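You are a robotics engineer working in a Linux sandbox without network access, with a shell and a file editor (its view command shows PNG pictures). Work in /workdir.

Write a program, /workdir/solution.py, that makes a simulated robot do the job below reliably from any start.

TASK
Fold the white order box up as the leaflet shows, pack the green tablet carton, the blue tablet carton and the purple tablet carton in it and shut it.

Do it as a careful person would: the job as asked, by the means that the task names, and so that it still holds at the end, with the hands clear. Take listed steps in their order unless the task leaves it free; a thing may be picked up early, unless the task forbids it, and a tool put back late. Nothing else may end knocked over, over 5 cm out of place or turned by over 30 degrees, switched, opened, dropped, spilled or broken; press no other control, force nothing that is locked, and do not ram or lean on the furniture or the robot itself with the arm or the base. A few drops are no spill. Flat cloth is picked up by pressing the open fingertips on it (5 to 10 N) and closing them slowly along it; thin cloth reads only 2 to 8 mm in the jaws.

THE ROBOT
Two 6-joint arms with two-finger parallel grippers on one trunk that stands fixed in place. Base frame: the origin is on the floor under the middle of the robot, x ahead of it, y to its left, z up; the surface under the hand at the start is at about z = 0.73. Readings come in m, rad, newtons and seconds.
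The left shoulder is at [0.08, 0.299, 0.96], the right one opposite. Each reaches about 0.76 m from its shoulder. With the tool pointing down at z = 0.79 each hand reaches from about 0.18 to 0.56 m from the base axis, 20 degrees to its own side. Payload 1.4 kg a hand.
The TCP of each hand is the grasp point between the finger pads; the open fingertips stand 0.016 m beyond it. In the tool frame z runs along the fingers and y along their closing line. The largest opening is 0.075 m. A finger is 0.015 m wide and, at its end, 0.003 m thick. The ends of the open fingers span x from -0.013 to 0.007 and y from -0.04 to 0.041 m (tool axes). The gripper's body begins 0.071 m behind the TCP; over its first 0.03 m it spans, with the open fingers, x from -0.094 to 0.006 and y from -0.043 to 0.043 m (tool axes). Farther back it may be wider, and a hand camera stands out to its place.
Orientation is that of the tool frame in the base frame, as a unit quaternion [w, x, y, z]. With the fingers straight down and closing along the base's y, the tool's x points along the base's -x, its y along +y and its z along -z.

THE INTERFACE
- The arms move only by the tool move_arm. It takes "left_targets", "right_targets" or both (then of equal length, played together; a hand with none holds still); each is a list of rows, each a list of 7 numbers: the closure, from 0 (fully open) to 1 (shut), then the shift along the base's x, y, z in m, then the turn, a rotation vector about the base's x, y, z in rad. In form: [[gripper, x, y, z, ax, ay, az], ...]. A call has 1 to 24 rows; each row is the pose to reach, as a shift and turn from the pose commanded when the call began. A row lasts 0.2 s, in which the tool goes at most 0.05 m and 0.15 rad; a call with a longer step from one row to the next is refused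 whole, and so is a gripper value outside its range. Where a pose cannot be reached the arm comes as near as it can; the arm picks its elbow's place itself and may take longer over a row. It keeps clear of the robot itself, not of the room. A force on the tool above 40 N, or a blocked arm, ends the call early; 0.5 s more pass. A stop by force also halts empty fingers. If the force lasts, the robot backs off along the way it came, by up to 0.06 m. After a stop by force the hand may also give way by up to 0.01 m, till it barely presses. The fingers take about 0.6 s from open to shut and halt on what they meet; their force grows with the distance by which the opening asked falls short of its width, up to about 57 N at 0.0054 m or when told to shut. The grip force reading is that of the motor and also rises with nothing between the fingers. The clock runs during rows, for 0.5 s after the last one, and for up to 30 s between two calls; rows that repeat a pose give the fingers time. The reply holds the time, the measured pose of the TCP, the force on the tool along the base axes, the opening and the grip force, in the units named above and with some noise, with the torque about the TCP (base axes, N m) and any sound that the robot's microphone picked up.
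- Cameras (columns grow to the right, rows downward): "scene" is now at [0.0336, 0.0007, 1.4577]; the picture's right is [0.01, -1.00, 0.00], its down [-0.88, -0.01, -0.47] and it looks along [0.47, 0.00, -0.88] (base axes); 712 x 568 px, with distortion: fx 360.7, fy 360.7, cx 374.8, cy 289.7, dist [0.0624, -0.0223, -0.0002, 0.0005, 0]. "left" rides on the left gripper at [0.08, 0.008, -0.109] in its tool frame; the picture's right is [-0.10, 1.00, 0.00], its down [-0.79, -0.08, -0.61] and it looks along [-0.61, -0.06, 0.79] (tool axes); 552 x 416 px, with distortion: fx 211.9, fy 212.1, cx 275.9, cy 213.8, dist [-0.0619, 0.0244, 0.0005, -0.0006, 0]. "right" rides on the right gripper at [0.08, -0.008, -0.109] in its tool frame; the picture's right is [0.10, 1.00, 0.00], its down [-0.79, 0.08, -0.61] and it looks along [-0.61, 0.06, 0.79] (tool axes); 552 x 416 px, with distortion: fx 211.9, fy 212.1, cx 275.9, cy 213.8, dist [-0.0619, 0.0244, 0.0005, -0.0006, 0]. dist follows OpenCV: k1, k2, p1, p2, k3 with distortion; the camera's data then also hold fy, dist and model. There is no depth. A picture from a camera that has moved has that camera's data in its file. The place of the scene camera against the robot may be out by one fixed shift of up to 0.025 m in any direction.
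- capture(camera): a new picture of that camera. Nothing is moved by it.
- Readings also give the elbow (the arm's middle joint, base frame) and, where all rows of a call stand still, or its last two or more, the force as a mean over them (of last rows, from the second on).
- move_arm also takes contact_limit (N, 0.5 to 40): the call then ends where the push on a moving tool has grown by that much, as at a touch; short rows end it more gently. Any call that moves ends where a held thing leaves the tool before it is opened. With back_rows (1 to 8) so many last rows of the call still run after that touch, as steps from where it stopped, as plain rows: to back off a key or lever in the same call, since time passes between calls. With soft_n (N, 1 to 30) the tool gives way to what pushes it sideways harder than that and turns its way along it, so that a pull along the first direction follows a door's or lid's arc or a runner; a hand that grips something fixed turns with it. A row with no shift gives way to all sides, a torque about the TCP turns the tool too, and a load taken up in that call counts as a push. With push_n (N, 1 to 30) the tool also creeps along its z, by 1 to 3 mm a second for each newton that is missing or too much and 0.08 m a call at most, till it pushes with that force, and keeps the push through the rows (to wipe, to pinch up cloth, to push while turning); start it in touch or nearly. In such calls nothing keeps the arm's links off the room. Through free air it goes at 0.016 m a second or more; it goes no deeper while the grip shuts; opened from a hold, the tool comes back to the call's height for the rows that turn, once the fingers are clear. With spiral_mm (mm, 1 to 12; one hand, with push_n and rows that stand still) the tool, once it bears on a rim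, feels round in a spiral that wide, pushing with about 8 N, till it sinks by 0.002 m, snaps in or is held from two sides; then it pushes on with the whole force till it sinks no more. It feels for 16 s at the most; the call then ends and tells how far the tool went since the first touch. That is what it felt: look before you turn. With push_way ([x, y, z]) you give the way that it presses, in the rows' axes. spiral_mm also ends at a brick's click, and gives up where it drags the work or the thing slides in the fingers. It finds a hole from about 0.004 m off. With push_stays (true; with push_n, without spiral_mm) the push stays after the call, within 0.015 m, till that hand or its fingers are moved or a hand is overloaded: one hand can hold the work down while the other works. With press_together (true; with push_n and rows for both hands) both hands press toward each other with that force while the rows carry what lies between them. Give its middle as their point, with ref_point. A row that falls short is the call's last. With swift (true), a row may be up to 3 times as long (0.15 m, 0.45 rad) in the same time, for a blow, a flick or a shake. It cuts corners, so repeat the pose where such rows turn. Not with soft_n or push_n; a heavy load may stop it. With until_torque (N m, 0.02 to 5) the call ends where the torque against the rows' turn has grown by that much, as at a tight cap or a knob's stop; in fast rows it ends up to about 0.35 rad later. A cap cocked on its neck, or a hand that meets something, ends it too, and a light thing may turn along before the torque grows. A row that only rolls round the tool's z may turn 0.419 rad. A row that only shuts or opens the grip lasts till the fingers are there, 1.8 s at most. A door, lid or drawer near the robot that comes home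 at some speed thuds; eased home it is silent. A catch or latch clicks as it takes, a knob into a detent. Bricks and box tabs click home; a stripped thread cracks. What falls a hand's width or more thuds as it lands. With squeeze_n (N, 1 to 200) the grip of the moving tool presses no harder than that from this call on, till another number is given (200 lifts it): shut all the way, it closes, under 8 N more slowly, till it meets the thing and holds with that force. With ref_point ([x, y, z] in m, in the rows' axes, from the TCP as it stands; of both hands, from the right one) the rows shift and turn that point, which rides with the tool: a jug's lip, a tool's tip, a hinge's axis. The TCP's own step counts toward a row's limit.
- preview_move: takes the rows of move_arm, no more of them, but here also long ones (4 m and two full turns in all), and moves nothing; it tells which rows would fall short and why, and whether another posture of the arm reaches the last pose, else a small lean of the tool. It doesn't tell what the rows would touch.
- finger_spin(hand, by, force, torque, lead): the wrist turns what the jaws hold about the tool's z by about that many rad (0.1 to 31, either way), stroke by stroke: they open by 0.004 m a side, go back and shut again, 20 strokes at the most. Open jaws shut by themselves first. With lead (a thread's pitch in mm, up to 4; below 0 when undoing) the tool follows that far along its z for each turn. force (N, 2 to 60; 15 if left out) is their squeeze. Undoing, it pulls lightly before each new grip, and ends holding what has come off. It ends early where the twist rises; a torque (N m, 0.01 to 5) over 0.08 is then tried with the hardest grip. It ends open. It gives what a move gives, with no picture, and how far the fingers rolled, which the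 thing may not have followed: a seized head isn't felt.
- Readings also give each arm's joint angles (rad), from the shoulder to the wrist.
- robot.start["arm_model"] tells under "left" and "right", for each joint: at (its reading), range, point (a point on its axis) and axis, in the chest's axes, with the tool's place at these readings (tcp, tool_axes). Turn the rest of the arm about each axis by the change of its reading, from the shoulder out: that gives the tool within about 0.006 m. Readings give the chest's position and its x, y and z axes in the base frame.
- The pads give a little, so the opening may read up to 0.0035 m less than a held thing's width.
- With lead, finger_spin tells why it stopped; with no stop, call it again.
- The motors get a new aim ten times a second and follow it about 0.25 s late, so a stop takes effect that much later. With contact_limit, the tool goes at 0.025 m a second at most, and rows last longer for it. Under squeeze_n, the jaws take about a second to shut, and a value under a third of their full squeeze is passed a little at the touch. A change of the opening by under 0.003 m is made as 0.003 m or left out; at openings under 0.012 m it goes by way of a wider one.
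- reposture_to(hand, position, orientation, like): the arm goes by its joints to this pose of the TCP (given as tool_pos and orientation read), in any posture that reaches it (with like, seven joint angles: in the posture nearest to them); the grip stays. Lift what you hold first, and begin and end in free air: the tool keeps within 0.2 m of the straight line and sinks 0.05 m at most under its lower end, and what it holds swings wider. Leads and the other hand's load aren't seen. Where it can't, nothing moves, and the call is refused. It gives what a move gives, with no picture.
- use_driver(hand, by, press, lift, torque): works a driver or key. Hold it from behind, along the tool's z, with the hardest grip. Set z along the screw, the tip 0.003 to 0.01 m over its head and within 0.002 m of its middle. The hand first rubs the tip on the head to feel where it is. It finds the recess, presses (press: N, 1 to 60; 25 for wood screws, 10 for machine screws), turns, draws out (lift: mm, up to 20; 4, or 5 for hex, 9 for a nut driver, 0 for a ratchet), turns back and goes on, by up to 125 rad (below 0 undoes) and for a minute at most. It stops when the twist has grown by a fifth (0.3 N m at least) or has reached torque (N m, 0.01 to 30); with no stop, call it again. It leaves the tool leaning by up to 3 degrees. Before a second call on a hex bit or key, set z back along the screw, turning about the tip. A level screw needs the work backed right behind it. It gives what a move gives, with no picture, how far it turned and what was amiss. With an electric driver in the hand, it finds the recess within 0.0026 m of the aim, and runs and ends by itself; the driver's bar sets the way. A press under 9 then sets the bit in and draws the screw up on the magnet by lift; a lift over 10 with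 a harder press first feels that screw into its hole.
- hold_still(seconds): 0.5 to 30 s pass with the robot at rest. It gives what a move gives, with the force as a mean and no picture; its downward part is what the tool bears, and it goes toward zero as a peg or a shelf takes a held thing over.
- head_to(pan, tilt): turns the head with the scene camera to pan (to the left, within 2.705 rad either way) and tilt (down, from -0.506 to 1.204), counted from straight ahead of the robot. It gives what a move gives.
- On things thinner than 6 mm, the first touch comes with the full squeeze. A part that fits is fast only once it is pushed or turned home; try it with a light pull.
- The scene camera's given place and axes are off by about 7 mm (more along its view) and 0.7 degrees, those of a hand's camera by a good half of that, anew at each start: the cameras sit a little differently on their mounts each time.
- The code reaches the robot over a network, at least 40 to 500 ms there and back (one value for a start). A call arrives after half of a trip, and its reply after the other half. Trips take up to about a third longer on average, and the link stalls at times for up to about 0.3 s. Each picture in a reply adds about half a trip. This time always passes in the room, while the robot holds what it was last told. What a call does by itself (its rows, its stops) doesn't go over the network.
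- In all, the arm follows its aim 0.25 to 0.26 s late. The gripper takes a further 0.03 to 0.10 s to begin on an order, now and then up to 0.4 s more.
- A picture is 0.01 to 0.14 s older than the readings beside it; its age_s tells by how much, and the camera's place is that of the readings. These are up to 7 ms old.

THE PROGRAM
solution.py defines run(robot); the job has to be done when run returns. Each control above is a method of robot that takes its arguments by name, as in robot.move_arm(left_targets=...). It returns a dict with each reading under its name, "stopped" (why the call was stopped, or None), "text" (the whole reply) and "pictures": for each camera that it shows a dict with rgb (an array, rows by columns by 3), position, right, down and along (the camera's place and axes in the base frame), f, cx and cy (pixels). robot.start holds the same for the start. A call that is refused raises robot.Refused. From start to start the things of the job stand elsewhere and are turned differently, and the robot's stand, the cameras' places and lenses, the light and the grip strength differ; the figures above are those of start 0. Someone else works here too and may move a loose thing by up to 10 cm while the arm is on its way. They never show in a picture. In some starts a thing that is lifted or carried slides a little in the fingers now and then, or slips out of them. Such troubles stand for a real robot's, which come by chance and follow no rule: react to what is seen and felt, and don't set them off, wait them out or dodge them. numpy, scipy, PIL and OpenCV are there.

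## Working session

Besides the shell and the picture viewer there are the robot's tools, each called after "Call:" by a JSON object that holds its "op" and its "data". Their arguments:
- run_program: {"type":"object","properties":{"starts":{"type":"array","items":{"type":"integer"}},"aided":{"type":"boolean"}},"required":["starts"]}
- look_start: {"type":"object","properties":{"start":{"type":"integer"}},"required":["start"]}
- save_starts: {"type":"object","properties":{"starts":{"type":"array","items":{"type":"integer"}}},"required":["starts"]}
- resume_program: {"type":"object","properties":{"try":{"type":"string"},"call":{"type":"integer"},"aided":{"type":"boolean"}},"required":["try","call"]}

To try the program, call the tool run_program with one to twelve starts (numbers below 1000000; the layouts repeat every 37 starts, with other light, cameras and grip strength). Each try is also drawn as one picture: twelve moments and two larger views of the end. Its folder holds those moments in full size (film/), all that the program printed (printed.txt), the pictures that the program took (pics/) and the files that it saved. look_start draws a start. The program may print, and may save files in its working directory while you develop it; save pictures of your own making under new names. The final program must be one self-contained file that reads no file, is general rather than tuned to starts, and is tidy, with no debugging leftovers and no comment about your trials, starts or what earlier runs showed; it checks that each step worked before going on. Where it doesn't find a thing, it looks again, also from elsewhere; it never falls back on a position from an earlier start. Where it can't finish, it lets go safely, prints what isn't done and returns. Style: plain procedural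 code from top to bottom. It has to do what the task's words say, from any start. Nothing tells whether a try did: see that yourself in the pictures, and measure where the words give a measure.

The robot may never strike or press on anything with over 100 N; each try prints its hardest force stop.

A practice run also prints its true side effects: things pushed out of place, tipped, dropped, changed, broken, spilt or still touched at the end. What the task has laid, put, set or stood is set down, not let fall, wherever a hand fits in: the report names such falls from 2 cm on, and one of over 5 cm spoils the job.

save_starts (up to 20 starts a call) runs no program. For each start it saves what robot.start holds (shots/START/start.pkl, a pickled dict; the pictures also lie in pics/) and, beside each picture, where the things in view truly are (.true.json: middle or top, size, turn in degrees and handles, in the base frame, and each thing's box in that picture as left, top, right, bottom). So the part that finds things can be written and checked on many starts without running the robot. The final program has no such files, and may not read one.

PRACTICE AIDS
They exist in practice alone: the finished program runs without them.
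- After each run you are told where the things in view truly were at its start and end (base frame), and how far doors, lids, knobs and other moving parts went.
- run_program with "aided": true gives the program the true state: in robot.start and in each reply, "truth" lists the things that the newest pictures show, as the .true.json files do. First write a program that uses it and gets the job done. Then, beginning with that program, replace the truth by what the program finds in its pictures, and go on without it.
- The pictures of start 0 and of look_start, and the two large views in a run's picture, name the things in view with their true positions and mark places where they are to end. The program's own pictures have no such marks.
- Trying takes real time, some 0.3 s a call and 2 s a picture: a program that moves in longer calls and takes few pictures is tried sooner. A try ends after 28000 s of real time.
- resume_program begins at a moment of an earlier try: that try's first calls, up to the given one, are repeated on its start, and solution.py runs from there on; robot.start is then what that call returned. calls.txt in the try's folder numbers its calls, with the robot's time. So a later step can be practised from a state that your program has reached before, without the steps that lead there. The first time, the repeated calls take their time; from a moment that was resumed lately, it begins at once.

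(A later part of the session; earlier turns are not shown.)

```bash
cd /workdir; ls; wc -l *.py
```

```text
__pycache__
an1.py
an2.py
an3.py
e1.py
e2.py
e3.py
e4.py
e5.py
e6.py
e7.py
e8.py
e9.py
geo.py
kin.py
lib0.py
lib1.py
lib2.py
mk.py
mk.sh
mock.py
ops.py
ops2.py
ops3.py
pics
reach.py
runs
shots
solution.py
start0
top.py
x.py
   16 an1.py
   18 an2.py
   13 an3.py
   24 e1.py
   32 e2.py
   17 e3.py
    6 e4.py
    5 e5.py
   21 e6.py
   15 e7.py
   10 e8.py
   28 e9.py
   16 geo.py
   23 kin.py
   64 lib0.py
  107 lib1.py
  142 lib2.py
    9 mk.py
   30 mock.py
   34 ops.py
   74 ops2.py
   79 ops3.py
   26 reach.py
  242 solution.py
   20 top.py
   42 x.py
 1113 total
```

```bash
cd /workdir; cat lib2.py
```

```text
import numpy as np, cv2, pickle, time
from scipy.spatial.transform import Rotation as Rot
np.set_printoptions(precision=4,suppress=True,linewidth=200)
LOG=[]; OUT=open('log.txt','w')
def log(*a): print(*a,file=OUT,flush=True)
class S: pass
SNAP=('cmd','aim','q','s','x','P','truth','mem')
RESUME=None
#RES
HANDS=('left','right'); UP=np.array([0,0,1.]); TABLE=0.73
DOWN=np.diag([-1.,1,-1]); TIP=np.array([0,0,0.016])
KP=np.array([80,80,80,10,10,10.])
BASE={'left':np.array([0.06,0.3,0.96]),'right':np.array([0.06,-0.3,0.96])}
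WRIST=np.array([0.044,0,0.1662]); UPPER=0.264; FORE=np.hypot(0.06,0.245); BEND=np.arctan2(0.06,0.245); HAND=0.074
LO=np.array([-2.5,-1.536,0.3,-1.536,-1.536,-2.06]); HI=np.array([2.5,2.06,3.05,1.536,1.536,2.06])
def rv(v): return Rot.from_rotvec(v).as_matrix()
def lg(R): return Rot.from_matrix(R).as_rotvec()
def sind(a): return np.sin(np.radians(a))
def cosd(a): return np.cos(np.radians(a))
def dot(a,b): return (a*b).sum(-1)
def ik(h,p,R):
    z=R[...,2]; W=p-R@WRIST-BASE[h]; az=np.arctan2(W[...,1],W[...,0])
    u=np.stack([np.cos(az),np.sin(az),0*az],-1); n=np.cross(UP,u)
    psi=np.arctan2(dot(z,u),z[...,2])%(2*np.pi); a=np.cos(psi)[...,None]*u-np.sin(psi)[...,None]*UP
    r=dot(W,u)-0.02-HAND*np.sin(psi); e=W[...,2]-HAND*np.cos(psi)
    c=(r*r+e*e-UPPER**2-FORE**2)/(2*UPPER*FORE); b=np.arccos(np.clip(c,-1,1))
    q2=np.arctan2(r,e)-np.arctan2(FORE*np.sin(b),UPPER+FORE*np.cos(b)); q3=b+BEND
    return np.stack([az,q2,q3,psi-q2-q3,-np.arcsin(np.clip(dot(z,n),-1,1)),np.arctan2(dot(R[...,0],np.cross(z,a)),dot(R[...,0],a))],-1)
def fk(h,q):
    u=np.array([np.cos(q[0]),np.sin(q[0]),0]); n=np.cross(UP,u); way=lambda t:np.sin(t)*u+np.cos(t)*UP
    psi=q[1]+q[2]+q[3]; a=way(psi+np.pi/2); z=np.cos(q[4])*way(psi)-np.sin(q[4])*n
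    x=np.cos(q[5])*a+np.sin(q[5])*np.cross(z,a); R=np.stack([x,np.cross(z,x),z],1)
    P=np.cumsum([BASE[h],0.02*u,UPPER*way(q[1]),FORE*way(q[1]+q[2]-BEND),HAND*way(psi),0*u],0)
    p=P[5]+R@WRIST; A=np.array([UP,n,n,n,a,z])
    return p,R,np.vstack([np.cross(A,p-P).T,A.T]),P
def margin(q): return np.minimum((q-LO)*[1,1,.25,1,1,1],HI-q).min(-1)
def balls(h,p,R,w):
    "spheres (centres, radii) that cover the hand, the wrist and the forearm"
    y=w/2000; own=[(-.003,s*(y+.002),.009,.008) for s in(1,-1)]+[(-.012,s*(y+.005),-.015,.016) for s in(1,-1)]+[(-.028,s*(y+.004),-.05,.028) for s in(1,-1)]
    own=np.array(own+[(x,s*.02,-.09,.032) for x in(-.068,-.02) for s in(1,-1)]+[(-.044,0,-.125,.036),(-.044,0,-.166,.04),(.085,0,-.118,.032),(.035,0,-.115,.022)])
    C=p[...,None,:]+np.einsum('...ij,kj->...ki',R,own[:,:3]); q=ik(h,p,R)
    u=np.stack([np.cos(q[...,0]),np.sin(q[...,0]),0*q[...,0]],-1); way=lambda t:np.sin(t)[...,None]*u+np.cos(t)[...,None]*UP
    psi=q[...,1:4].sum(-1); W=C[...,11,:]; P4=W-HAND*way(psi); f=way(q[...,1]+q[...,2]-BEND)
    arm=np.stack([W-.04*way(psi+np.pi/2),P4,P4-.06*f,P4-.12*f,P4-.18*f],-2)
    return np.concatenate([C,arm],-2),np.r_[own[:,3],.038,.042,.04,.04,.04]
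def gap(A,B):
    (a,ra),(b,rb)=A,B; b=b.reshape(-1,3); rb=np.tile(rb,len(b)//len(rb))
    return (np.linalg.norm(a[...,None,:]-b,axis=-1)-ra[:,None]-rb).min((-1,-2))
def room(A):
    a,r=A; return np.minimum(np.maximum(a[...,0]-r-.168,a[...,2]-r-.89).min(-1),(a[...,6:,2]-r[6:]-TABLE).min(-1))
def pose(h,r=None):
    r=r or S.r; return np.array(r[h+'_tool_pos']),Rot.from_quat(np.roll(r[h+'_orientation'],-1)).as_matrix()
def width(h): return S.r[h+'_grip_width']*1000
def grip(h): return S.r[h+'_grasp_force']
def init(robot):
    S.robot=robot; S.r=robot.start; S.truth={}; S.mem={}
    S.cmd={h:pose(h) for h in HANDS}; S.aim={h:(*pose(h),min(75,width(h)),np.zeros(6)) for h in HANDS}
    S.q={h:ik(h,*pose(h)) for h in HANDS}; S.s={h:np.zeros(6) for h in HANDS}
    S.x={h:np.array([[0,d] for d in(.004,.02,.014,.018,.012,.012)]) for h in HANDS}
    S.P={h:np.array([np.diag([.004**2,.005**2])]*6) for h in HANDS}
    for k,v in (pickle.loads(RESUME) if RESUME else {}).items(): setattr(S,k,v)
    note(S.r,'start')
def note(r,what,**k):
    if 'left_tool_pos' in r: S.r=r
    for t in r.get('truth',[]) or []: S.truth[t['name'].replace('white order box','').strip() or 'box']=t
    LOG.append(dict(snap=pickle.dumps({k:getattr(S,k) for k in SNAP}),what=what,cmd=dict(S.cmd),aim=dict(S.aim),**k,**{k:v for k,v in r.items() if k not in('pictures',)}))
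def save(): pickle.dump(LOG,open('log.pkl','wb'))
def way(point,R,w,F=(0,0,0),at=TIP):
    "waypoint: the tool's point `at` is at `point` and pushes with F"
    o=R@at; F=np.array(F,float); return (point-o,R,w,np.r_[F,np.cross(o,F)])
def move(left=None,right=None,step=0.025,astep=0.10,free=False,fresh=False,**kw):
    P={h:w for h,w in(('left',left),('right',right)) if w}
    rows={h:[] for h in P}; cur={h:S.aim[h] for h in P}
    for i in range(len(next(iter(P.values())))):
        nx={h:P[h][i] for h in P}; turn={h:lg(nx[h][1]@cur[h][1].T) for h in P}
        n=max(int(max(np.linalg.norm(nx[h][0]-cur[h][0])/step,np.linalg.norm(turn[h])/astep,np.linalg.norm((nx[h][3]-cur[h][3])*[1/4,1/4,1/7,2.5,2.5,2.5]))-1e-9)+1 for h in P)
        for h in P:
            for k in np.arange(1,n+1)/n: rows[h].append((cur[h][0]+(nx[h][0]-cur[h][0])*k,rv(turn[h]*k)@cur[h][1],nx[h][2],cur[h][3]+(nx[h][3]-cur[h][3])*k))
        cur=nx
    plan=[]; at={h:S.cmd[h] for h in P}; q0={h:ik(h,*pose(h)) for h in P}
    if fresh: S.q.update(q0)
    for i in range(len(next(iter(rows.values())))):
        to={}
        for h in P:
            p,R,w,F=rows[h][i]; q=ik(h,p,R)
            if margin(q)<0: log('UNREACH',h,p,q.round(2)); raise RuntimeError('unreachable')
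            S.s[h]=np.clip(S.s[h]+(q-S.q[h])/0.001,-1,1); S.q[h]=q
            to[h]=fk(h,q+S.x[h][:,0]+S.x[h][:,1]*S.s[h]+fk(h,q)[2].T@F/KP)[:2]
        turn={h:lg(to[h][1]@at[h][1].T) for h in P}
        n=max(int(max(np.linalg.norm(to[h][0]-at[h][0])/.048,np.linalg.norm(turn[h])/.145))+1 for h in P)
        plan+=[{h:(at[h][0]+(to[h][0]-at[h][0])*k,rv(turn[h]*k)@at[h][1],rows[h][i]) for h in P} for k in np.arange(1,n+1)/n]; at=to
    for a in range(0,len(plan),24):
        part=plan[a:a+24]; final=a+24>=len(plan)
        args={h+'_targets':[[float(np.clip(1-x[h][2][2]/75,0,1)),*map(float,x[h][0]-S.cmd[h][0]),*map(float,lg(x[h][1]@S.cmd[h][1].T))] for x in part] for h in P}
        r=S.robot.move_arm(**args,**kw); S.r=r
        for h in P:
            pc,Rc,S.aim[h]=part[-1][h]; q=ik(h,*pose(h)); qc=ik(h,pc,Rc); S.cmd[h]=(pc,Rc)
            if free and final and not r['stopped'] and 'out of reach' not in r['text']:
                for j in range(6):
                    S.P[h][j]+=np.diag([.0015**2,.001**2])
                    if abs(S.s[h][j])>.99 and ((q[j]-q0[h][j])*S.s[h][j]>0.002 or (S.q[h][j]-q[j])*S.s[h][j]>0):
                        H=np.array([1,S.s[h][j]]); Pj=S.P[h][j]; k=Pj@H/(H@Pj@H+.002**2)
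                        S.x[h][j]+=k*(qc[j]-q[j]-H@S.x[h][j]); S.P[h][j]=Pj-np.outer(k,H@Pj)
        for h in HANDS:
            if r['stopped'] or h+' hand out of reach' in r['text']: S.cmd[h]=pose(h); S.aim[h]=(*pose(h),S.aim[h][2],np.zeros(6)); S.q[h]=ik(h,*pose(h))
        note(r,('move',kw),args=args,free=free)
        extra=[l for l in r['text'].split('\n') if not l.startswith(('stops so far','stopped','t:','left_','right_','chest','head','left joints','right joints'))]
        if r['stopped'] or extra: log('   STOP',r['t'],(r['stopped'] or '')[:90],extra)
        if r['stopped'] or 'out of reach' in r['text']: break
    return r
def go(h,*ways,**kw): return move(**{h:list(ways)},**kw)
def shifted(h,d,w=None):
    p,R,w0,F=S.aim[h]; return (p+d,R,w0 if w is None else w,0*F)
def settle(h,tol=0.0015,n=2):
    for i in range(n):
        if np.linalg.norm(pose(h)[0]-S.aim[h][0])<tol: break
        go(h,S.aim[h],free=True,fresh=True)
def cap(c='scene'):
    r=S.robot.capture(camera=c); note(r,'cap'); return r['pictures'][c]
AB={'right side':'Rs','left side':'Ls','right front ear':'Rfe','left front ear':'Lfe','right back ear':'Rbe','left back ear':'Lbe','front wall':'fw','wall top':'wt','inner wall':'iw','back wall':'bw','lid':'lid','right lid wing':'Rw','left lid wing':'Lw','lid flap':'fl'}
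def angles(): return ' '.join(f"{a}={S.truth[n]['now']:.0f}" for n,a in AB.items() if n in S.truth and abs(S.truth[n]['now'])>1.5)
def th(n): return round(S.truth[n]['now']) if n in S.truth else -99
def state(tag=''):
    b=S.truth['box']; log(tag,'t',S.r['t'],'box',b['centre'],b['yaw'],b.get('tilt'),angles())
def boxframe():
    b=S.truth['box']; a=np.radians(b['yaw']); return np.array([*b['centre'][:2],0.73]),rv([0,0,a])
def B(x,y,z):
    c,R=boxframe(); return c+R@np.array([x,y,z])/1000
def V(x,y,z=0): return boxframe()[1]@np.array([x,y,z])
def tool(z,x):
    z=np.array(z,float); z/=np.linalg.norm(z); x=np.array(x,float); x-=z*(x@z); x/=np.linalg.norm(x)
    return np.stack([x,np.cross(z,x),z],1)
PARK={'left':np.array([0.33,0.3,0.92]),'right':np.array([0.33,-0.3,0.92])}
def other(h): return 'left' if h=='right' else 'right'
def park(*hs):
    move(**{h:[(PARK[h],DOWN,75,np.zeros(6))] for h in hs},free=True); cap()
def run(robot):
    init(robot)
    try: main()
    except Exception:
        import traceback; log(traceback.format_exc()[-700:])
    finally: save()
```

```bash
cd /workdir; cat ops3.py; cat e6.py; cat mk.py; cat mock.py
```

```text
FLAPS={'right side':((86.5,0),(1,0),41),'left side':((-86.5,0),(-1,0),41),'right lid wing':((82,150),(1,0),30),'left lid wing':((-82,150),(-1,0),30),'lid flap':((0,200.6),(0,1),33),'inner wall':((0,-101),(0,-1),43.5)}
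class Hinge:
    # r outward (mm), z up (mm); phi>0: top of tool leans inward; lean>0: top of tool toward its camera side
    def __init__(s,h,name,cam,lean=0):
        s.h=h; s.name=name; s.cam=cam; s.lean=lean; s.L=FLAPS[name][2]; s.locate()
    def locate(s):
        at,out,_=FLAPS[s.name]; s.o=B(*at,0); s.e=V(*out); s.x=s.cam*np.cross(UP,s.e)
    def R(s,phi): return tool(sind(phi)*s.e-cosd(phi)*UP,s.x)@rv([0,-np.radians(s.lean),0])
    def off(s,y): return np.array([0.005 if s.lean>8 else -.004 if s.lean<-8 else 0,y/1000*np.sign(s.R(0)[:,1]@s.e),0.016])
    def row(s,r,z,phi,w,F=(0,0),side=1,load=None,g=None):
        R=s.R(phi); p=s.o+(r*s.e+z*UP)/1000-R@s.off(side*w/2); o=s.off((side if load is None else load)*w/2)
        return way(p+R@o,R,w if g is None else g,F[0]*s.e+F[1]*UP,o)
    def go(s,*rows,**kw): return go(s.h,*rows,**kw)
    def tip(s,side=1):
        p,R=pose(s.h); t=(p+R@s.off(side*width(s.h)/2)-s.o)*1000; return np.array([t@s.e,t[2]])
    def reach(s,rows): return min(margin(ik(s.h,r[0],r[1])) for r in rows)
    def force(s,F,f=22):
        J=fk(s.h,ik(s.h,*s.row(0,0,0,60)[:2]))[2][:3]; return min(f,0.10/np.linalg.norm(J@(J[2]/KP)))
    def pry_ok(s,top=30): return s.reach([s.row(s.L+7,z,-7,75) for z in(0,55)]+[s.row(s.L-72,z,top,55,side=-1) for z in(0,15)])
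    def shape(s,d,phi,up):
        a=np.degrees(np.arcsin(min(1,(up+d*sind(phi))/s.L))); return s.L*cosd(a)+d*cosd(phi),phi+a
    def release(s,phi,w=75):
        ri=s.tip(-1)[0]; F=(0,-s.f)
        s.go(*[s.row(ri,s.zi,phi,x,F,side=-1) for x in np.linspace(width(s.h),w,4)[1:]],squeeze_n=200)
        s.go(s.row(ri,s.zi,min(phi,12),w,F,side=-1)); ri=s.tip(-1)[0]; s.go(s.row(ri,s.zi,min(phi,12),w,side=-1),s.row(ri,s.zi+12,min(phi,12),w,side=-1))
    def pry(s,sq=24,top=24,push=4):
        L=s.L; o=[]; f=s.f=s.force(22)
        s.go(s.row(L+8,40,-7,75),free=True,squeeze_n=200); s.go(s.row(L+8,8,-7,75),free=True); settle(s.h)
        s.go(s.row(L+8,0,-7,75),s.row(L+8,0,-7,75,(0,-4)),step=0.005); z0=s.tip()[1]; s.zi=z0+3
        s.go(s.row(L+8,z0,-7,75,(0,-2)),s.row(L-5,z0,-7,75,(-1.5,-2)),step=0.004); r,z=s.tip(); o.append(f'f{f:.0f} z0 {z0:.1f} slid {r:.1f}')
        s.go(s.row(r,z0,-2.3,75,(0,-f),load=0.5),squeeze_n=sq)
        rows=[s.row(r,z0,-2.3,w,(-push*k,-f),load=l,g=g) for l,w,g,k in((0,73,71,.5),(-.5,71,68,1),(-1,70,65,1))]
        for i,ph in enumerate(np.linspace(0,top,8)):
            d=69-L-.7*i; w,t=s.shape(d,ph,1); rows.append(s.row(r-L-d,s.zi,ph,w,(-push,-f),side=-1,g=w-7))
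        s.go(*rows); o.append(f'th{th(s.name)} w{width(s.h):.0f}/{w:.0f} G{grip(s.h):.0f} ri{s.tip(-1)[0]:.0f}')
        s.release(top)
        log(s.name[:11],s.h[0],s.o[:2].round(2),'lean',s.lean,*o,'rest',s.angle()); return s.angle()
    def angle(s): return th(s.name)+(th('wall top') if s.name=='inner wall' else 0)
    def stroke(s,top,final,push=4,dmax=42):
        L=s.L; rest=s.angle(); s.locate(); d=min(dmax,69-L*cosd(rest)); F=(-push,-s.f); o=[]
        s.go(s.row(-d,s.zi+12,2,75,side=-1),free=True); settle(s.h)
        s.go(s.row(-d,s.zi,2,75,side=-1),s.row(-d,s.zi,2,75,(0,-s.f),side=-1),step=0.005); ri=s.tip(-1)[0]
        up=L*sind(rest)-3; rows=[]
        for ph in np.linspace(2,top,7):
            w,t=s.shape(d,ph,up); rows.append(s.row(ri,s.zi,ph,w,F,side=-1,g=w-3))
        s.go(*rows,squeeze_n=12); o.append(f'd{d:.0f} ri{ri:.0f} [th{s.angle()}/{t:.0f} w{width(s.h):.0f}/{w:.0f} G{grip(s.h):.0f} ri{s.tip(-1)[0]:.0f}]')
        if t-top>33:
            w=width(s.h); wp=d*cosd(top)+1.5; wf=(d*sind(final)+1.5+1.5*cosd(final))/sind(final-top) if final>top+90 else wp
            for a,b,sq in((w,(w+wp)/2,12),((w+wp)/2,wp,16),(wp,wf,26)):
                if a-b<3: continue
                s.go(*[s.row(ri,s.zi,top,x,F,side=-1) for x in np.linspace(a,b,int((a-b)/4)+2)[1:]],squeeze_n=sq); o.append(f'[th{s.angle()} w{width(s.h):.0f}/{b:.0f} G{grip(s.h):.0f} ri{s.tip(-1)[0]:.0f}]')
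        s.release(top); log('   stroke',*o,'rest',s.angle()); return s.angle()
SPOTS={'right side':[(x,y) for x in(-20,-55) for y in(-35,0,35)],'left side':[(x,y) for x in(20,55) for y in(-35,0,35)],
 'right lid wing':[(x,y) for x in(-25,-55) for y in(135,160)],'left lid wing':[(x,y) for x in(25,55) for y in(135,160)],
 'lid flap':[(x,y) for x in(-55,55) for y in(150,170)],'inner wall':[(x,y) for x in(-55,55) for y in(-75,)]}
def stack(ways): return np.array([w[0] for w in ways]),np.array([w[1] for w in ways])
TURNS=np.array([rv([0,0,a])@rv([0,t,0])@rv([0,0,b-a])@DOWN for t in np.radians([0,15,28,40]) for a in np.radians(np.arange(0,360,30) if t else [0]) for b in np.radians(np.arange(0,360,30))])
def holder(h,spots,busy):
    best=None
    for at in spots:
        p=B(*at,3)-TURNS@TIP; m=np.minimum(margin(ik(h,p,TURNS)),margin(ik(h,p+.06*UP,TURNS))); k=np.flatnonzero(m>.1)
        if len(k)==0: continue
        A=balls(h,p[k],TURNS[k],0); g=gap(A,busy); sc=np.minimum(np.minimum(g,room(A)+.01),.04)+np.minimum(m[k],.3)*.05+TURNS[k,2,2]*-.02; i=sc.argmax()
        if best is None or sc[i]>best[0]: best=(sc[i],g[i],at,TURNS[k[i]])
    return best
def press(h,at,R,F):
    p=B(*at,3); go(h,way(p+.06*UP,R,0),free=True); go(h,way(p+.008*UP,R,0),free=True); settle(h); go(h,way(p,R,0),way(p,R,0,F),step=0.005)
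def unpress(h):
    p,R=pose(h); go(h,(np.r_[p[:2],S.aim[h][0][2]],R,0,np.zeros(6))); go(h,shifted(h,.06*UP))
def choose(name,top,leans=(-4,)):
    opts=[]
    for h in HANDS:
        for cam in(1,-1):
            for lean in leans:
                s=Hinge(h,name,cam,lean); p=s.o+s.e*(s.L+12)/1000
                if min(np.linalg.norm(S.truth[c+' tablet carton']['centre'][:2]-p[:2]) for c in('green','blue','purple'))<0.055: continue
                m=s.pry_ok(top)
                if m>.08 and room(balls(h,*stack([s.row(s.L+8,0,-7,75),s.row(-40,3,top,50,side=-1)]),60)).min()>0: opts.append((m,len(opts),s))
    return max(opts)[2] if opts else None
def bp(): b=S.truth['box']; return np.array([*b['centre'][:2],b['yaw']])
def drag(h,at,f):
    R=DOWN; p=B(*at,3); go(h,way(p+.06*UP,R,0),free=True); go(h,way(p+.008*UP,R,0),free=True); go(h,way(p,R,0),way(p,R,0,-f*UP),step=.005)
    for d in((-.04,0,0),(.04,0,0),(0,-.04,0),(0,.04,0)):
        b0=bp(); p0=pose(h)[0]; d=np.array(d); p=p+d; go(h,way(p,R,0,-f*UP+f*.4*d/.04),step=.01)
        log('drag',f,d,'hand',((pose(h)[0]-p0)*1000).round(),'box',(bp()-b0)*[1000,1000,1],'F',S.r[h+'_contact_force'])
    unpress(h)
def main():
    park('left','right'); n=0
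    for name in FLAPS:
        top,final=(32,122) if 'side' in name else (28,170) if name=='inner wall' else (25,157)
        s=choose(name,top)
        if s:
            for i in range(3):
                s.locate()
                if s.pry()>3: break
            else: go(s.h,shifted(s.h,.04*UP)); park(s.h); continue
            for i in range(3):
                if s.stroke(top,final,dmax=38 if name=='inner wall' else 42)>60: break
            go(s.h,shifted(s.h,.04*UP)); park(s.h); n+=1
    if abs(bp()[2]+93)<5: drag('right',(0,30),6)
import sys,pickle,py_compile,glob
# mk.py a.py,b.py [try time]   -> builds solution.py; with try+time embeds the state and prints the call number
s=open('lib2.py').read()+''.join(open(f).read() for f in sys.argv[1].split(','))
if len(sys.argv)>2:
    d=glob.glob('runs/'+sys.argv[2]+'*')[0]; t=float(sys.argv[3])
    L=[r for r in pickle.load(open(d+'/log.pkl','rb')) if abs(r.get('t',-9)-t)<0.051]
    s=s.replace('#RES','RESUME='+repr(L[-1]['snap']))
    print([l for l in open(d+'/calls.txt') if abs(float(l.split()[1])-t)<0.3])
open('solution.py','w').write(s); py_compile.compile('solution.py',doraise=True)
# dry run of solution.py on a kinematic stand-in: catches errors, refused rows, unreachable poses
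import sys,pickle,json,glob,runpy,os,numpy as np
from scipy.spatial.transform import Rotation as Rot
n=sys.argv[1]; st=pickle.load(open(f'shots/{n}/start.pkl','rb')); tr={}
for f in glob.glob(f'shots/{n}/pics/*.true.json'):
    for t in json.load(open(f))['things']: tr[t['name']]=t
for a in sys.argv[2:]:
    k,v=a.split('='); tr['white order box '+k]=dict(name='white order box '+k,now=float(v))
st['truth']=list(tr.values())
class Robot:
    class Refused(Exception): pass
    start=st; r=dict(st); calls=0
    def __init__(s):
        s.cmd={h:(np.array(st[h+'_tool_pos']),Rot.from_quat(np.roll(st[h+'_orientation'],-1))) for h in('left','right')}
    def move_arm(s,**k):
        s.r=dict(s.r,stopped=None,text='t:'); s.calls+=1
        for h in('left','right'):
            rows=k.get(h+'_targets')
            if not rows: continue
            A=np.vstack([np.zeros(7),rows]); assert len(rows)<=24 and A[:,0].min()>=0 and A[:,0].max()<=1
            assert np.linalg.norm(np.diff(A[:,1:4],axis=0),axis=1).max()<=.05,'long step'
            assert (Rot.from_rotvec(A[1:,4:])*Rot.from_rotvec(A[:-1,4:]).inv()).magnitude().max()<=.15,'long turn'
            s.cmd[h]=(s.cmd[h][0]+A[-1,1:4],Rot.from_rotvec(A[-1,4:])*s.cmd[h][1]); q=G['S'].q[h]; p,R=G['fk'](h,q)[:2]
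            s.r[h+'_tool_pos']=list(p); s.r[h+'_orientation']=list(np.roll(Rot.from_matrix(R).as_quat(),1)); s.r[h+'_grip_width']=.075*(1-A[-1,0])
            s.r[h+'_joint angles']=list(np.insert(q,2,0)); s.r[h+'_grasp_force']=10; n=len(rows)
        s.r['t']+=n*.2+.7; return s.r
    def capture(s,camera): return dict(pictures=st['pictures'])
    def hold_still(s,seconds): return s.r
    def head_to(s,**k): return s.r
os.makedirs('/tmp/mock',exist_ok=True); os.chdir('/tmp/mock'); G={}; exec(compile(open('/workdir/solution.py').read(),'solution.py','exec'),G); R=Robot(); G['run'](R); print(open('log.txt').read()[-600:] if 'Traceback' in open('log.txt').read() or 'Error' in open('log.txt').read() else 'mock ok',R.calls,'calls',round(R.r['t']),'s')
```

Call:
{"op": "run_program", "data": {"starts": [4,13,19], "aided": true}}

```text
start 4: the program ran to its end; ended at 112 s after 78 calls; force stops 0; side effects: none; picture: runs/025_start4/film.png
truly, at the start (base frame, m): white order box middle [0.359, 0.01, 0.731], turned -93.0 degrees; green tablet carton middle [0.303, 0.261, 0.738], turned -142.0 degrees; white order box inside top [0.361, 0.01, 0.733], turned -93.0 degrees; blue tablet carton middle [0.516, 0.186, 0.738], turned -15.0 degrees; purple tablet carton middle [0.472, -0.189, 0.738], turned 132.0 degrees; white order box right front ear middle [0.275, -0.093, 0.731], turned to -0.0 degrees (shut 90.0, open 0.0); white order box right side middle [0.354, -0.097, 0.731], turned to 0.0 degrees (shut 90.0, open 0.0); white order box right back ear middle [0.43, -0.1, 0.731], turned to 0.0 degrees (shut 90.0, open 0.0); white order box front wall middle [0.282, 0.014, 0.731], turned to -0.0 degrees (shut 90.0, open 0.0); white order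 box wall top middle [0.258, 0.015, 0.731], turned to -0.0 degrees (shut 90.0, open 0.0); white order box inner wall middle [0.234, 0.016, 0.731], turned to 0.0 degrees (shut 90.0, open 0.0); white order box back wall middle [0.436, 0.006, 0.731], turned to -0.0 degrees (shut 90.0, open 0.0); white order box left front ear middle [0.286, 0.121, 0.731], turned to -0.0 degrees (shut 90.0, open 0.0); white order box left side middle [0.364, 0.117, 0.731], turned to 0.0 degrees (shut 90.0, open 0.0); white order box right lid wing middle [0.506, -0.094, 0.731], turned to 0.0 degrees (shut 90.0, open 0.0); white order box lid middle [0.508, 0.003, 0.731], turned to -0.0 degrees (shut 90.0, open 0.0)
truly, at the end (base frame, m): white order box middle [0.369, 0.004, 0.731], turned -93.0 degrees; green tablet carton middle [0.303, 0.261, 0.738], turned -142.0 degrees; white order box inside top [0.371, 0.004, 0.733], turned -93.0 degrees; blue tablet carton middle [0.516, 0.186, 0.738], turned -15.0 degrees; purple tablet carton middle [0.472, -0.189, 0.738], turned 132.0 degrees; white order box back wall middle [0.447, 0.001, 0.731], turned to 0.0 degrees (shut 90.0, open 0.0); white order box left side middle [0.374, 0.101, 0.75], turned to 61.0 degrees (shut 90.0, open 0.0); white order box left back ear middle [0.45, 0.097, 0.749], turned to 0.1 degrees (shut 90.0, open 0.0); white order box front wall middle [0.292, 0.008, 0.732], turned to 0.0 degrees (shut 90.0, open 0.0); white order box lid middle [0.518, -0.002, 0.732], turned to -0.0 degrees (shut 90.0, open 0.0); white order box right side middle [0.364, -0.103, 0.732], turned to 0.2 degrees (shut 90.0, open 0.0); white order box right back ear middle [0.441, -0.106, 0.732], turned to 0.2 degrees (shut 90.0,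 open 0.0); white order box left front ear middle [0.295, 0.104, 0.749], turned to 0.0 degrees (shut 90.0, open 0.0); white order box wall top middle [0.268, 0.009, 0.732], turned to 4.7 degrees (shut 90.0, open 0.0); white order box left lid wing middle [0.525, 0.094, 0.732], turned to 0.0 degrees (shut 90.0, open 0.0); white order box right lid wing middle [0.516, -0.099, 0.732], turned to 0.0 degrees (shut 90.0, open 0.0)
truly, parts that move: white order box right front ear turns from 90 (shut) to 0 (open) degrees: -0 at the start, -0 to 0.4 on the way, 0.4 at the end; white order box right side turns from 90 (shut) to 0 (open) degrees: 0 at the start, 0 to 0.2 on the way, 0.2 at the end; white order box right back ear turns from 90 (shut) to 0 (open) degrees: 0 at the start, 0 to 0.2 on the way, 0.2 at the end; white order box front wall turns from 90 (shut) to 0 (open) degrees: -0 at the start, -0.1 to 0.1 on the way, 0 at the end; white order box wall top turns from 90 (shut) to 0 (open) degrees: -0 at the start, -0 to 22.9 on the way, 4.7 at the end; white order box inner wall turns from 90 (shut) to 0 (open) degrees: 0 at the start, -1.5 to 14.9 on the way, -1.1 at the end; white order box back wall turns from 90 (shut) to 0 (open) degrees: -0 at the start, -0.2 to 0.2 on the way, 0 at the end; white order box left front ear turns from 90 (shut) to 0 (open) degrees: -0 at the start, -0 to -0 on the way, 0 at the end

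start 13: the program ran to its end; ended at 309 s after 213 calls; force stops 0; side effects: none; picture: runs/025_start13/film.png
truly, at the start (base frame, m): white order box middle [0.382, 0.03, 0.731], turned 170.0 degrees; green tablet carton middle [0.351, 0.243, 0.738], turned 105.0 degrees; white order box inside top [0.381, 0.028, 0.733], turned 170.0 degrees; blue tablet carton middle [0.487, 0.234, 0.738], turned -141.0 degrees; purple tablet carton middle [0.524, -0.239, 0.738], turned -83.0 degrees; white order box lid middle [0.356, -0.117, 0.731], turned to -0.0 degrees (shut 90.0, open 0.0); white order box inner wall middle [0.403, 0.152, 0.731], turned to 0.0 degrees (shut 90.0, open 0.0); white order box right lid wing middle [0.26, -0.103, 0.731], turned to 0.0 degrees (shut 90.0, open 0.0); white order box wall top middle [0.399, 0.129, 0.731], turned to -0.0 degrees (shut 90.0, open 0.0); white order box front wall middle [0.395, 0.106, 0.731], turned to -0.0 degrees (shut 90.0, open 0.0); white order box lid flap middle [0.344, -0.184, 0.731], turned to 0.0 degrees (shut 90.0, open 0.0); white order box right front ear middle [0.29, 0.126, 0.731], turned to -0.0 degrees (shut 90.0, open 0.0); white order box back wall middle [0.368, -0.046, 0.731], turned to -0.0 degrees (shut 90.0, open 0.0); white order box right back ear middle [0.263, -0.027, 0.731], turned to 0.0 degrees (shut 90.0, open 0.0); white order box left lid wing middle [0.451, -0.136, 0.731], turned to 0.0 degrees (shut 90.0, open 0.0); white order box right side middle [0.276, 0.048, 0.731], turned to 0.0 degrees (shut 90.0, open 0.0)
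truly, at the end (base frame, m): white order box middle [0.389, 0.057, 0.732], turned 168.0 degrees; green tablet carton middle [0.354, 0.254, 0.738], turned 103.0 degrees; white order box inside top [0.388, 0.055, 0.733], turned 168.0 degrees; blue tablet carton middle [0.487, 0.234, 0.738], turned -141.0 degrees; purple tablet carton middle [0.524, -0.239, 0.738], turned -83.0 degrees; grooved post middle [0.393, -0.424, 0.794], turned -90.0 degrees; grooved post middle [0.393, -0.48, 0.794], turned -90.0 degrees; white order box lid flap middle [0.347, -0.143, 0.747], turned to 76.9 degrees (shut 90.0, open 0.0); white order box inner wall middle [0.414, 0.179, 0.734], turned to -1.3 degrees (shut 90.0, open 0.0); white order box right front ear middle [0.3, 0.156, 0.732], turned to 0.3 degrees (shut 90.0, open 0.0); white order box wall top middle [0.409, 0.156, 0.732], turned to 7.1 degrees (shut 90.0, open 0.0); white order box front wall middle [0.404, 0.133, 0.731], turned to 0.0 degrees (shut 90.0, open 0.0); peg board middle [0.393, -0.48, 0.744], turned -90.0 degrees; grooved post middle [0.393, -0.536, 0.794], turned -90.0 degrees; white order box lid middle [0.359, -0.089, 0.731], turned to 0.0 degrees (shut 90.0, open 0.0); battery middle [0.503, -0.473, 0.755], turned -90.0 degrees
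truly, parts that move: white order box lid turns from 90 (shut) to 0 (open) degrees: -0 at the start, -0.1 to 0.3 on the way, 0 at the end; white order box inner wall turns from 90 (shut) to 0 (open) degrees: 0 at the start, -1.5 to 14.9 on the way, -1.3 at the end; white order box right lid wing turns from 90 (shut) to 0 (open) degrees: 0 at the start, 0 to 152.9 on the way, 78.1 at the end; white order box wall top turns from 90 (shut) to 0 (open) degrees: -0 at the start, -0 to 27.6 on the way, 7.1 at the end; white order box front wall turns from 90 (shut) to 0 (open) degrees: -0 at the start, -0.1 to -0 on the way, 0 at the end; white order box lid flap turns from 90 (shut) to 0 (open) degrees: 0 at the start, 0 to 151.2 on the way, 76.9 at the end; white order box right front ear turns from 90 (shut) to 0 (open) degrees: -0 at the start, -0 to 0.3 on the way, 0.3 at the end; white order box back wall turns from 90 (shut) to 0 (open) degrees: -0 at the start, -0.3 to 0.2 on the way, -0.1 at the end

start 19: the program ran to its end; ended at 182 s after 137 calls; force stops 0; side effects: none; picture: runs/025_start19/film.png
truly, at the start (base frame, m): white order box middle [0.448, -0.062, 0.731], turned 109.0 degrees; green tablet carton middle [0.465, 0.147, 0.738], turned -99.0 degrees; white order box inside top [0.447, -0.062, 0.733], turned 109.0 degrees; blue tablet carton middle [0.281, 0.147, 0.738], turned -48.0 degrees; purple tablet carton middle [0.275, -0.292, 0.738], turned 58.0 degrees; white order box right back ear middle [0.341, 0.014, 0.731], turned to 0.0 degrees (shut 90.0, open 0.0); white order box right side middle [0.413, 0.04, 0.731], turned to 0.0 degrees (shut 90.0, open 0.0); white order box right lid wing middle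 [0.273, -0.02, 0.731], turned to 0.0 degrees (shut 90.0, open 0.0); white order box lid middle [0.307, -0.11, 0.731], turned to -0.0 degrees (shut 90.0, open 0.0); white order box lid flap middle [0.243, -0.132, 0.731], turned to 0.0 degrees (shut 90.0, open 0.0); white order box right front ear middle [0.488, 0.065, 0.731], turned to -0.0 degrees (shut 90.0, open 0.0); white order box back wall middle [0.375, -0.087, 0.731], turned to -0.0 degrees (shut 90.0, open 0.0); white order box left lid wing middle [0.336, -0.203, 0.731], turned to 0.0 degrees (shut 90.0, open 0.0); white order box left back ear middle [0.411, -0.188, 0.731], turned to 0.0 degrees (shut 90.0, open 0.0); white order box left side middle [0.483, -0.163, 0.731], turned to 0.0 degrees (shut 90.0, open 0.0); white order box front wall middle [0.521, -0.036, 0.731], turned to -0.0 degrees (shut 90.0, open 0.0)
truly, at the end (base frame, m): white order box middle [0.449, -0.063, 0.732], turned 110.0 degrees; green tablet carton middle [0.465, 0.147, 0.738], turned -99.0 degrees; white order box inside top [0.447, -0.064, 0.733], turned 110.0 degrees; blue tablet carton middle [0.281, 0.147, 0.738], turned -48.0 degrees; purple tablet carton middle [0.275, -0.292, 0.738], turned 58.0 degrees; grooved post middle [0.343, -0.424, 0.794], turned -90.0 degrees; white order box left lid wing middle [0.339, -0.205, 0.734], turned to 7.9 degrees (shut 90.0, open 0.0); grooved post middle [0.343, -0.48, 0.794], turned -90.0 degrees; white order box left back ear middle [0.413, -0.19, 0.732], turned to 0.1 degrees (shut 90.0, open 0.0); white order box lid flap middle [0.245, -0.137, 0.732], turned to 0.3 degrees (shut 90.0, open 0.0); peg board middle [0.343, -0.48, 0.744], turned -90.0 degrees; white order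 box lid middle [0.309, -0.114, 0.732], turned to -0.0 degrees (shut 90.0, open 0.0); grooved post middle [0.343, -0.536, 0.794], turned -90.0 degrees; battery middle [0.453, -0.473, 0.755], turned -90.0 degrees; white order box left side middle [0.485, -0.164, 0.732], turned to 0.2 degrees (shut 90.0, open 0.0); white order box back wall middle [0.376, -0.089, 0.732], turned to 0.0 degrees (shut 90.0, open 0.0)
truly, parts that move: white order box right back ear turns from 90 (shut) to 0 (open) degrees: 0 at the start, 0 to 0.1 on the way, 0.1 at the end; white order box right side turns from 90 (shut) to 0 (open) degrees: 0 at the start, 0 to 0 on the way, 0 at the end; white order box right lid wing turns from 90 (shut) to 0 (open) degrees: 0 at the start, 0 to 151.9 on the way, 78 at the end; white order box lid turns from 90 (shut) to 0 (open) degrees: -0 at the start, -0 to 0.2 on the way, -0 at the end; white order box lid flap turns from 90 (shut) to 0 (open) degrees: 0 at the start, 0 to 0.3 on the way, 0.3 at the end; white order box right front ear turns from 90 (shut) to 0 (open) degrees: -0 at the start, -0 to -0 on the way, 0 at the end; white order box back wall turns from 90 (shut) to 0 (open) degrees: -0 at the start, -0.2 to -0 on the way, 0 at the end; white order box left lid wing turns from 90 (shut) to 0 (open) degrees: 0 at the start, 0 to 9.8 on the way, 7.9 at the end
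```

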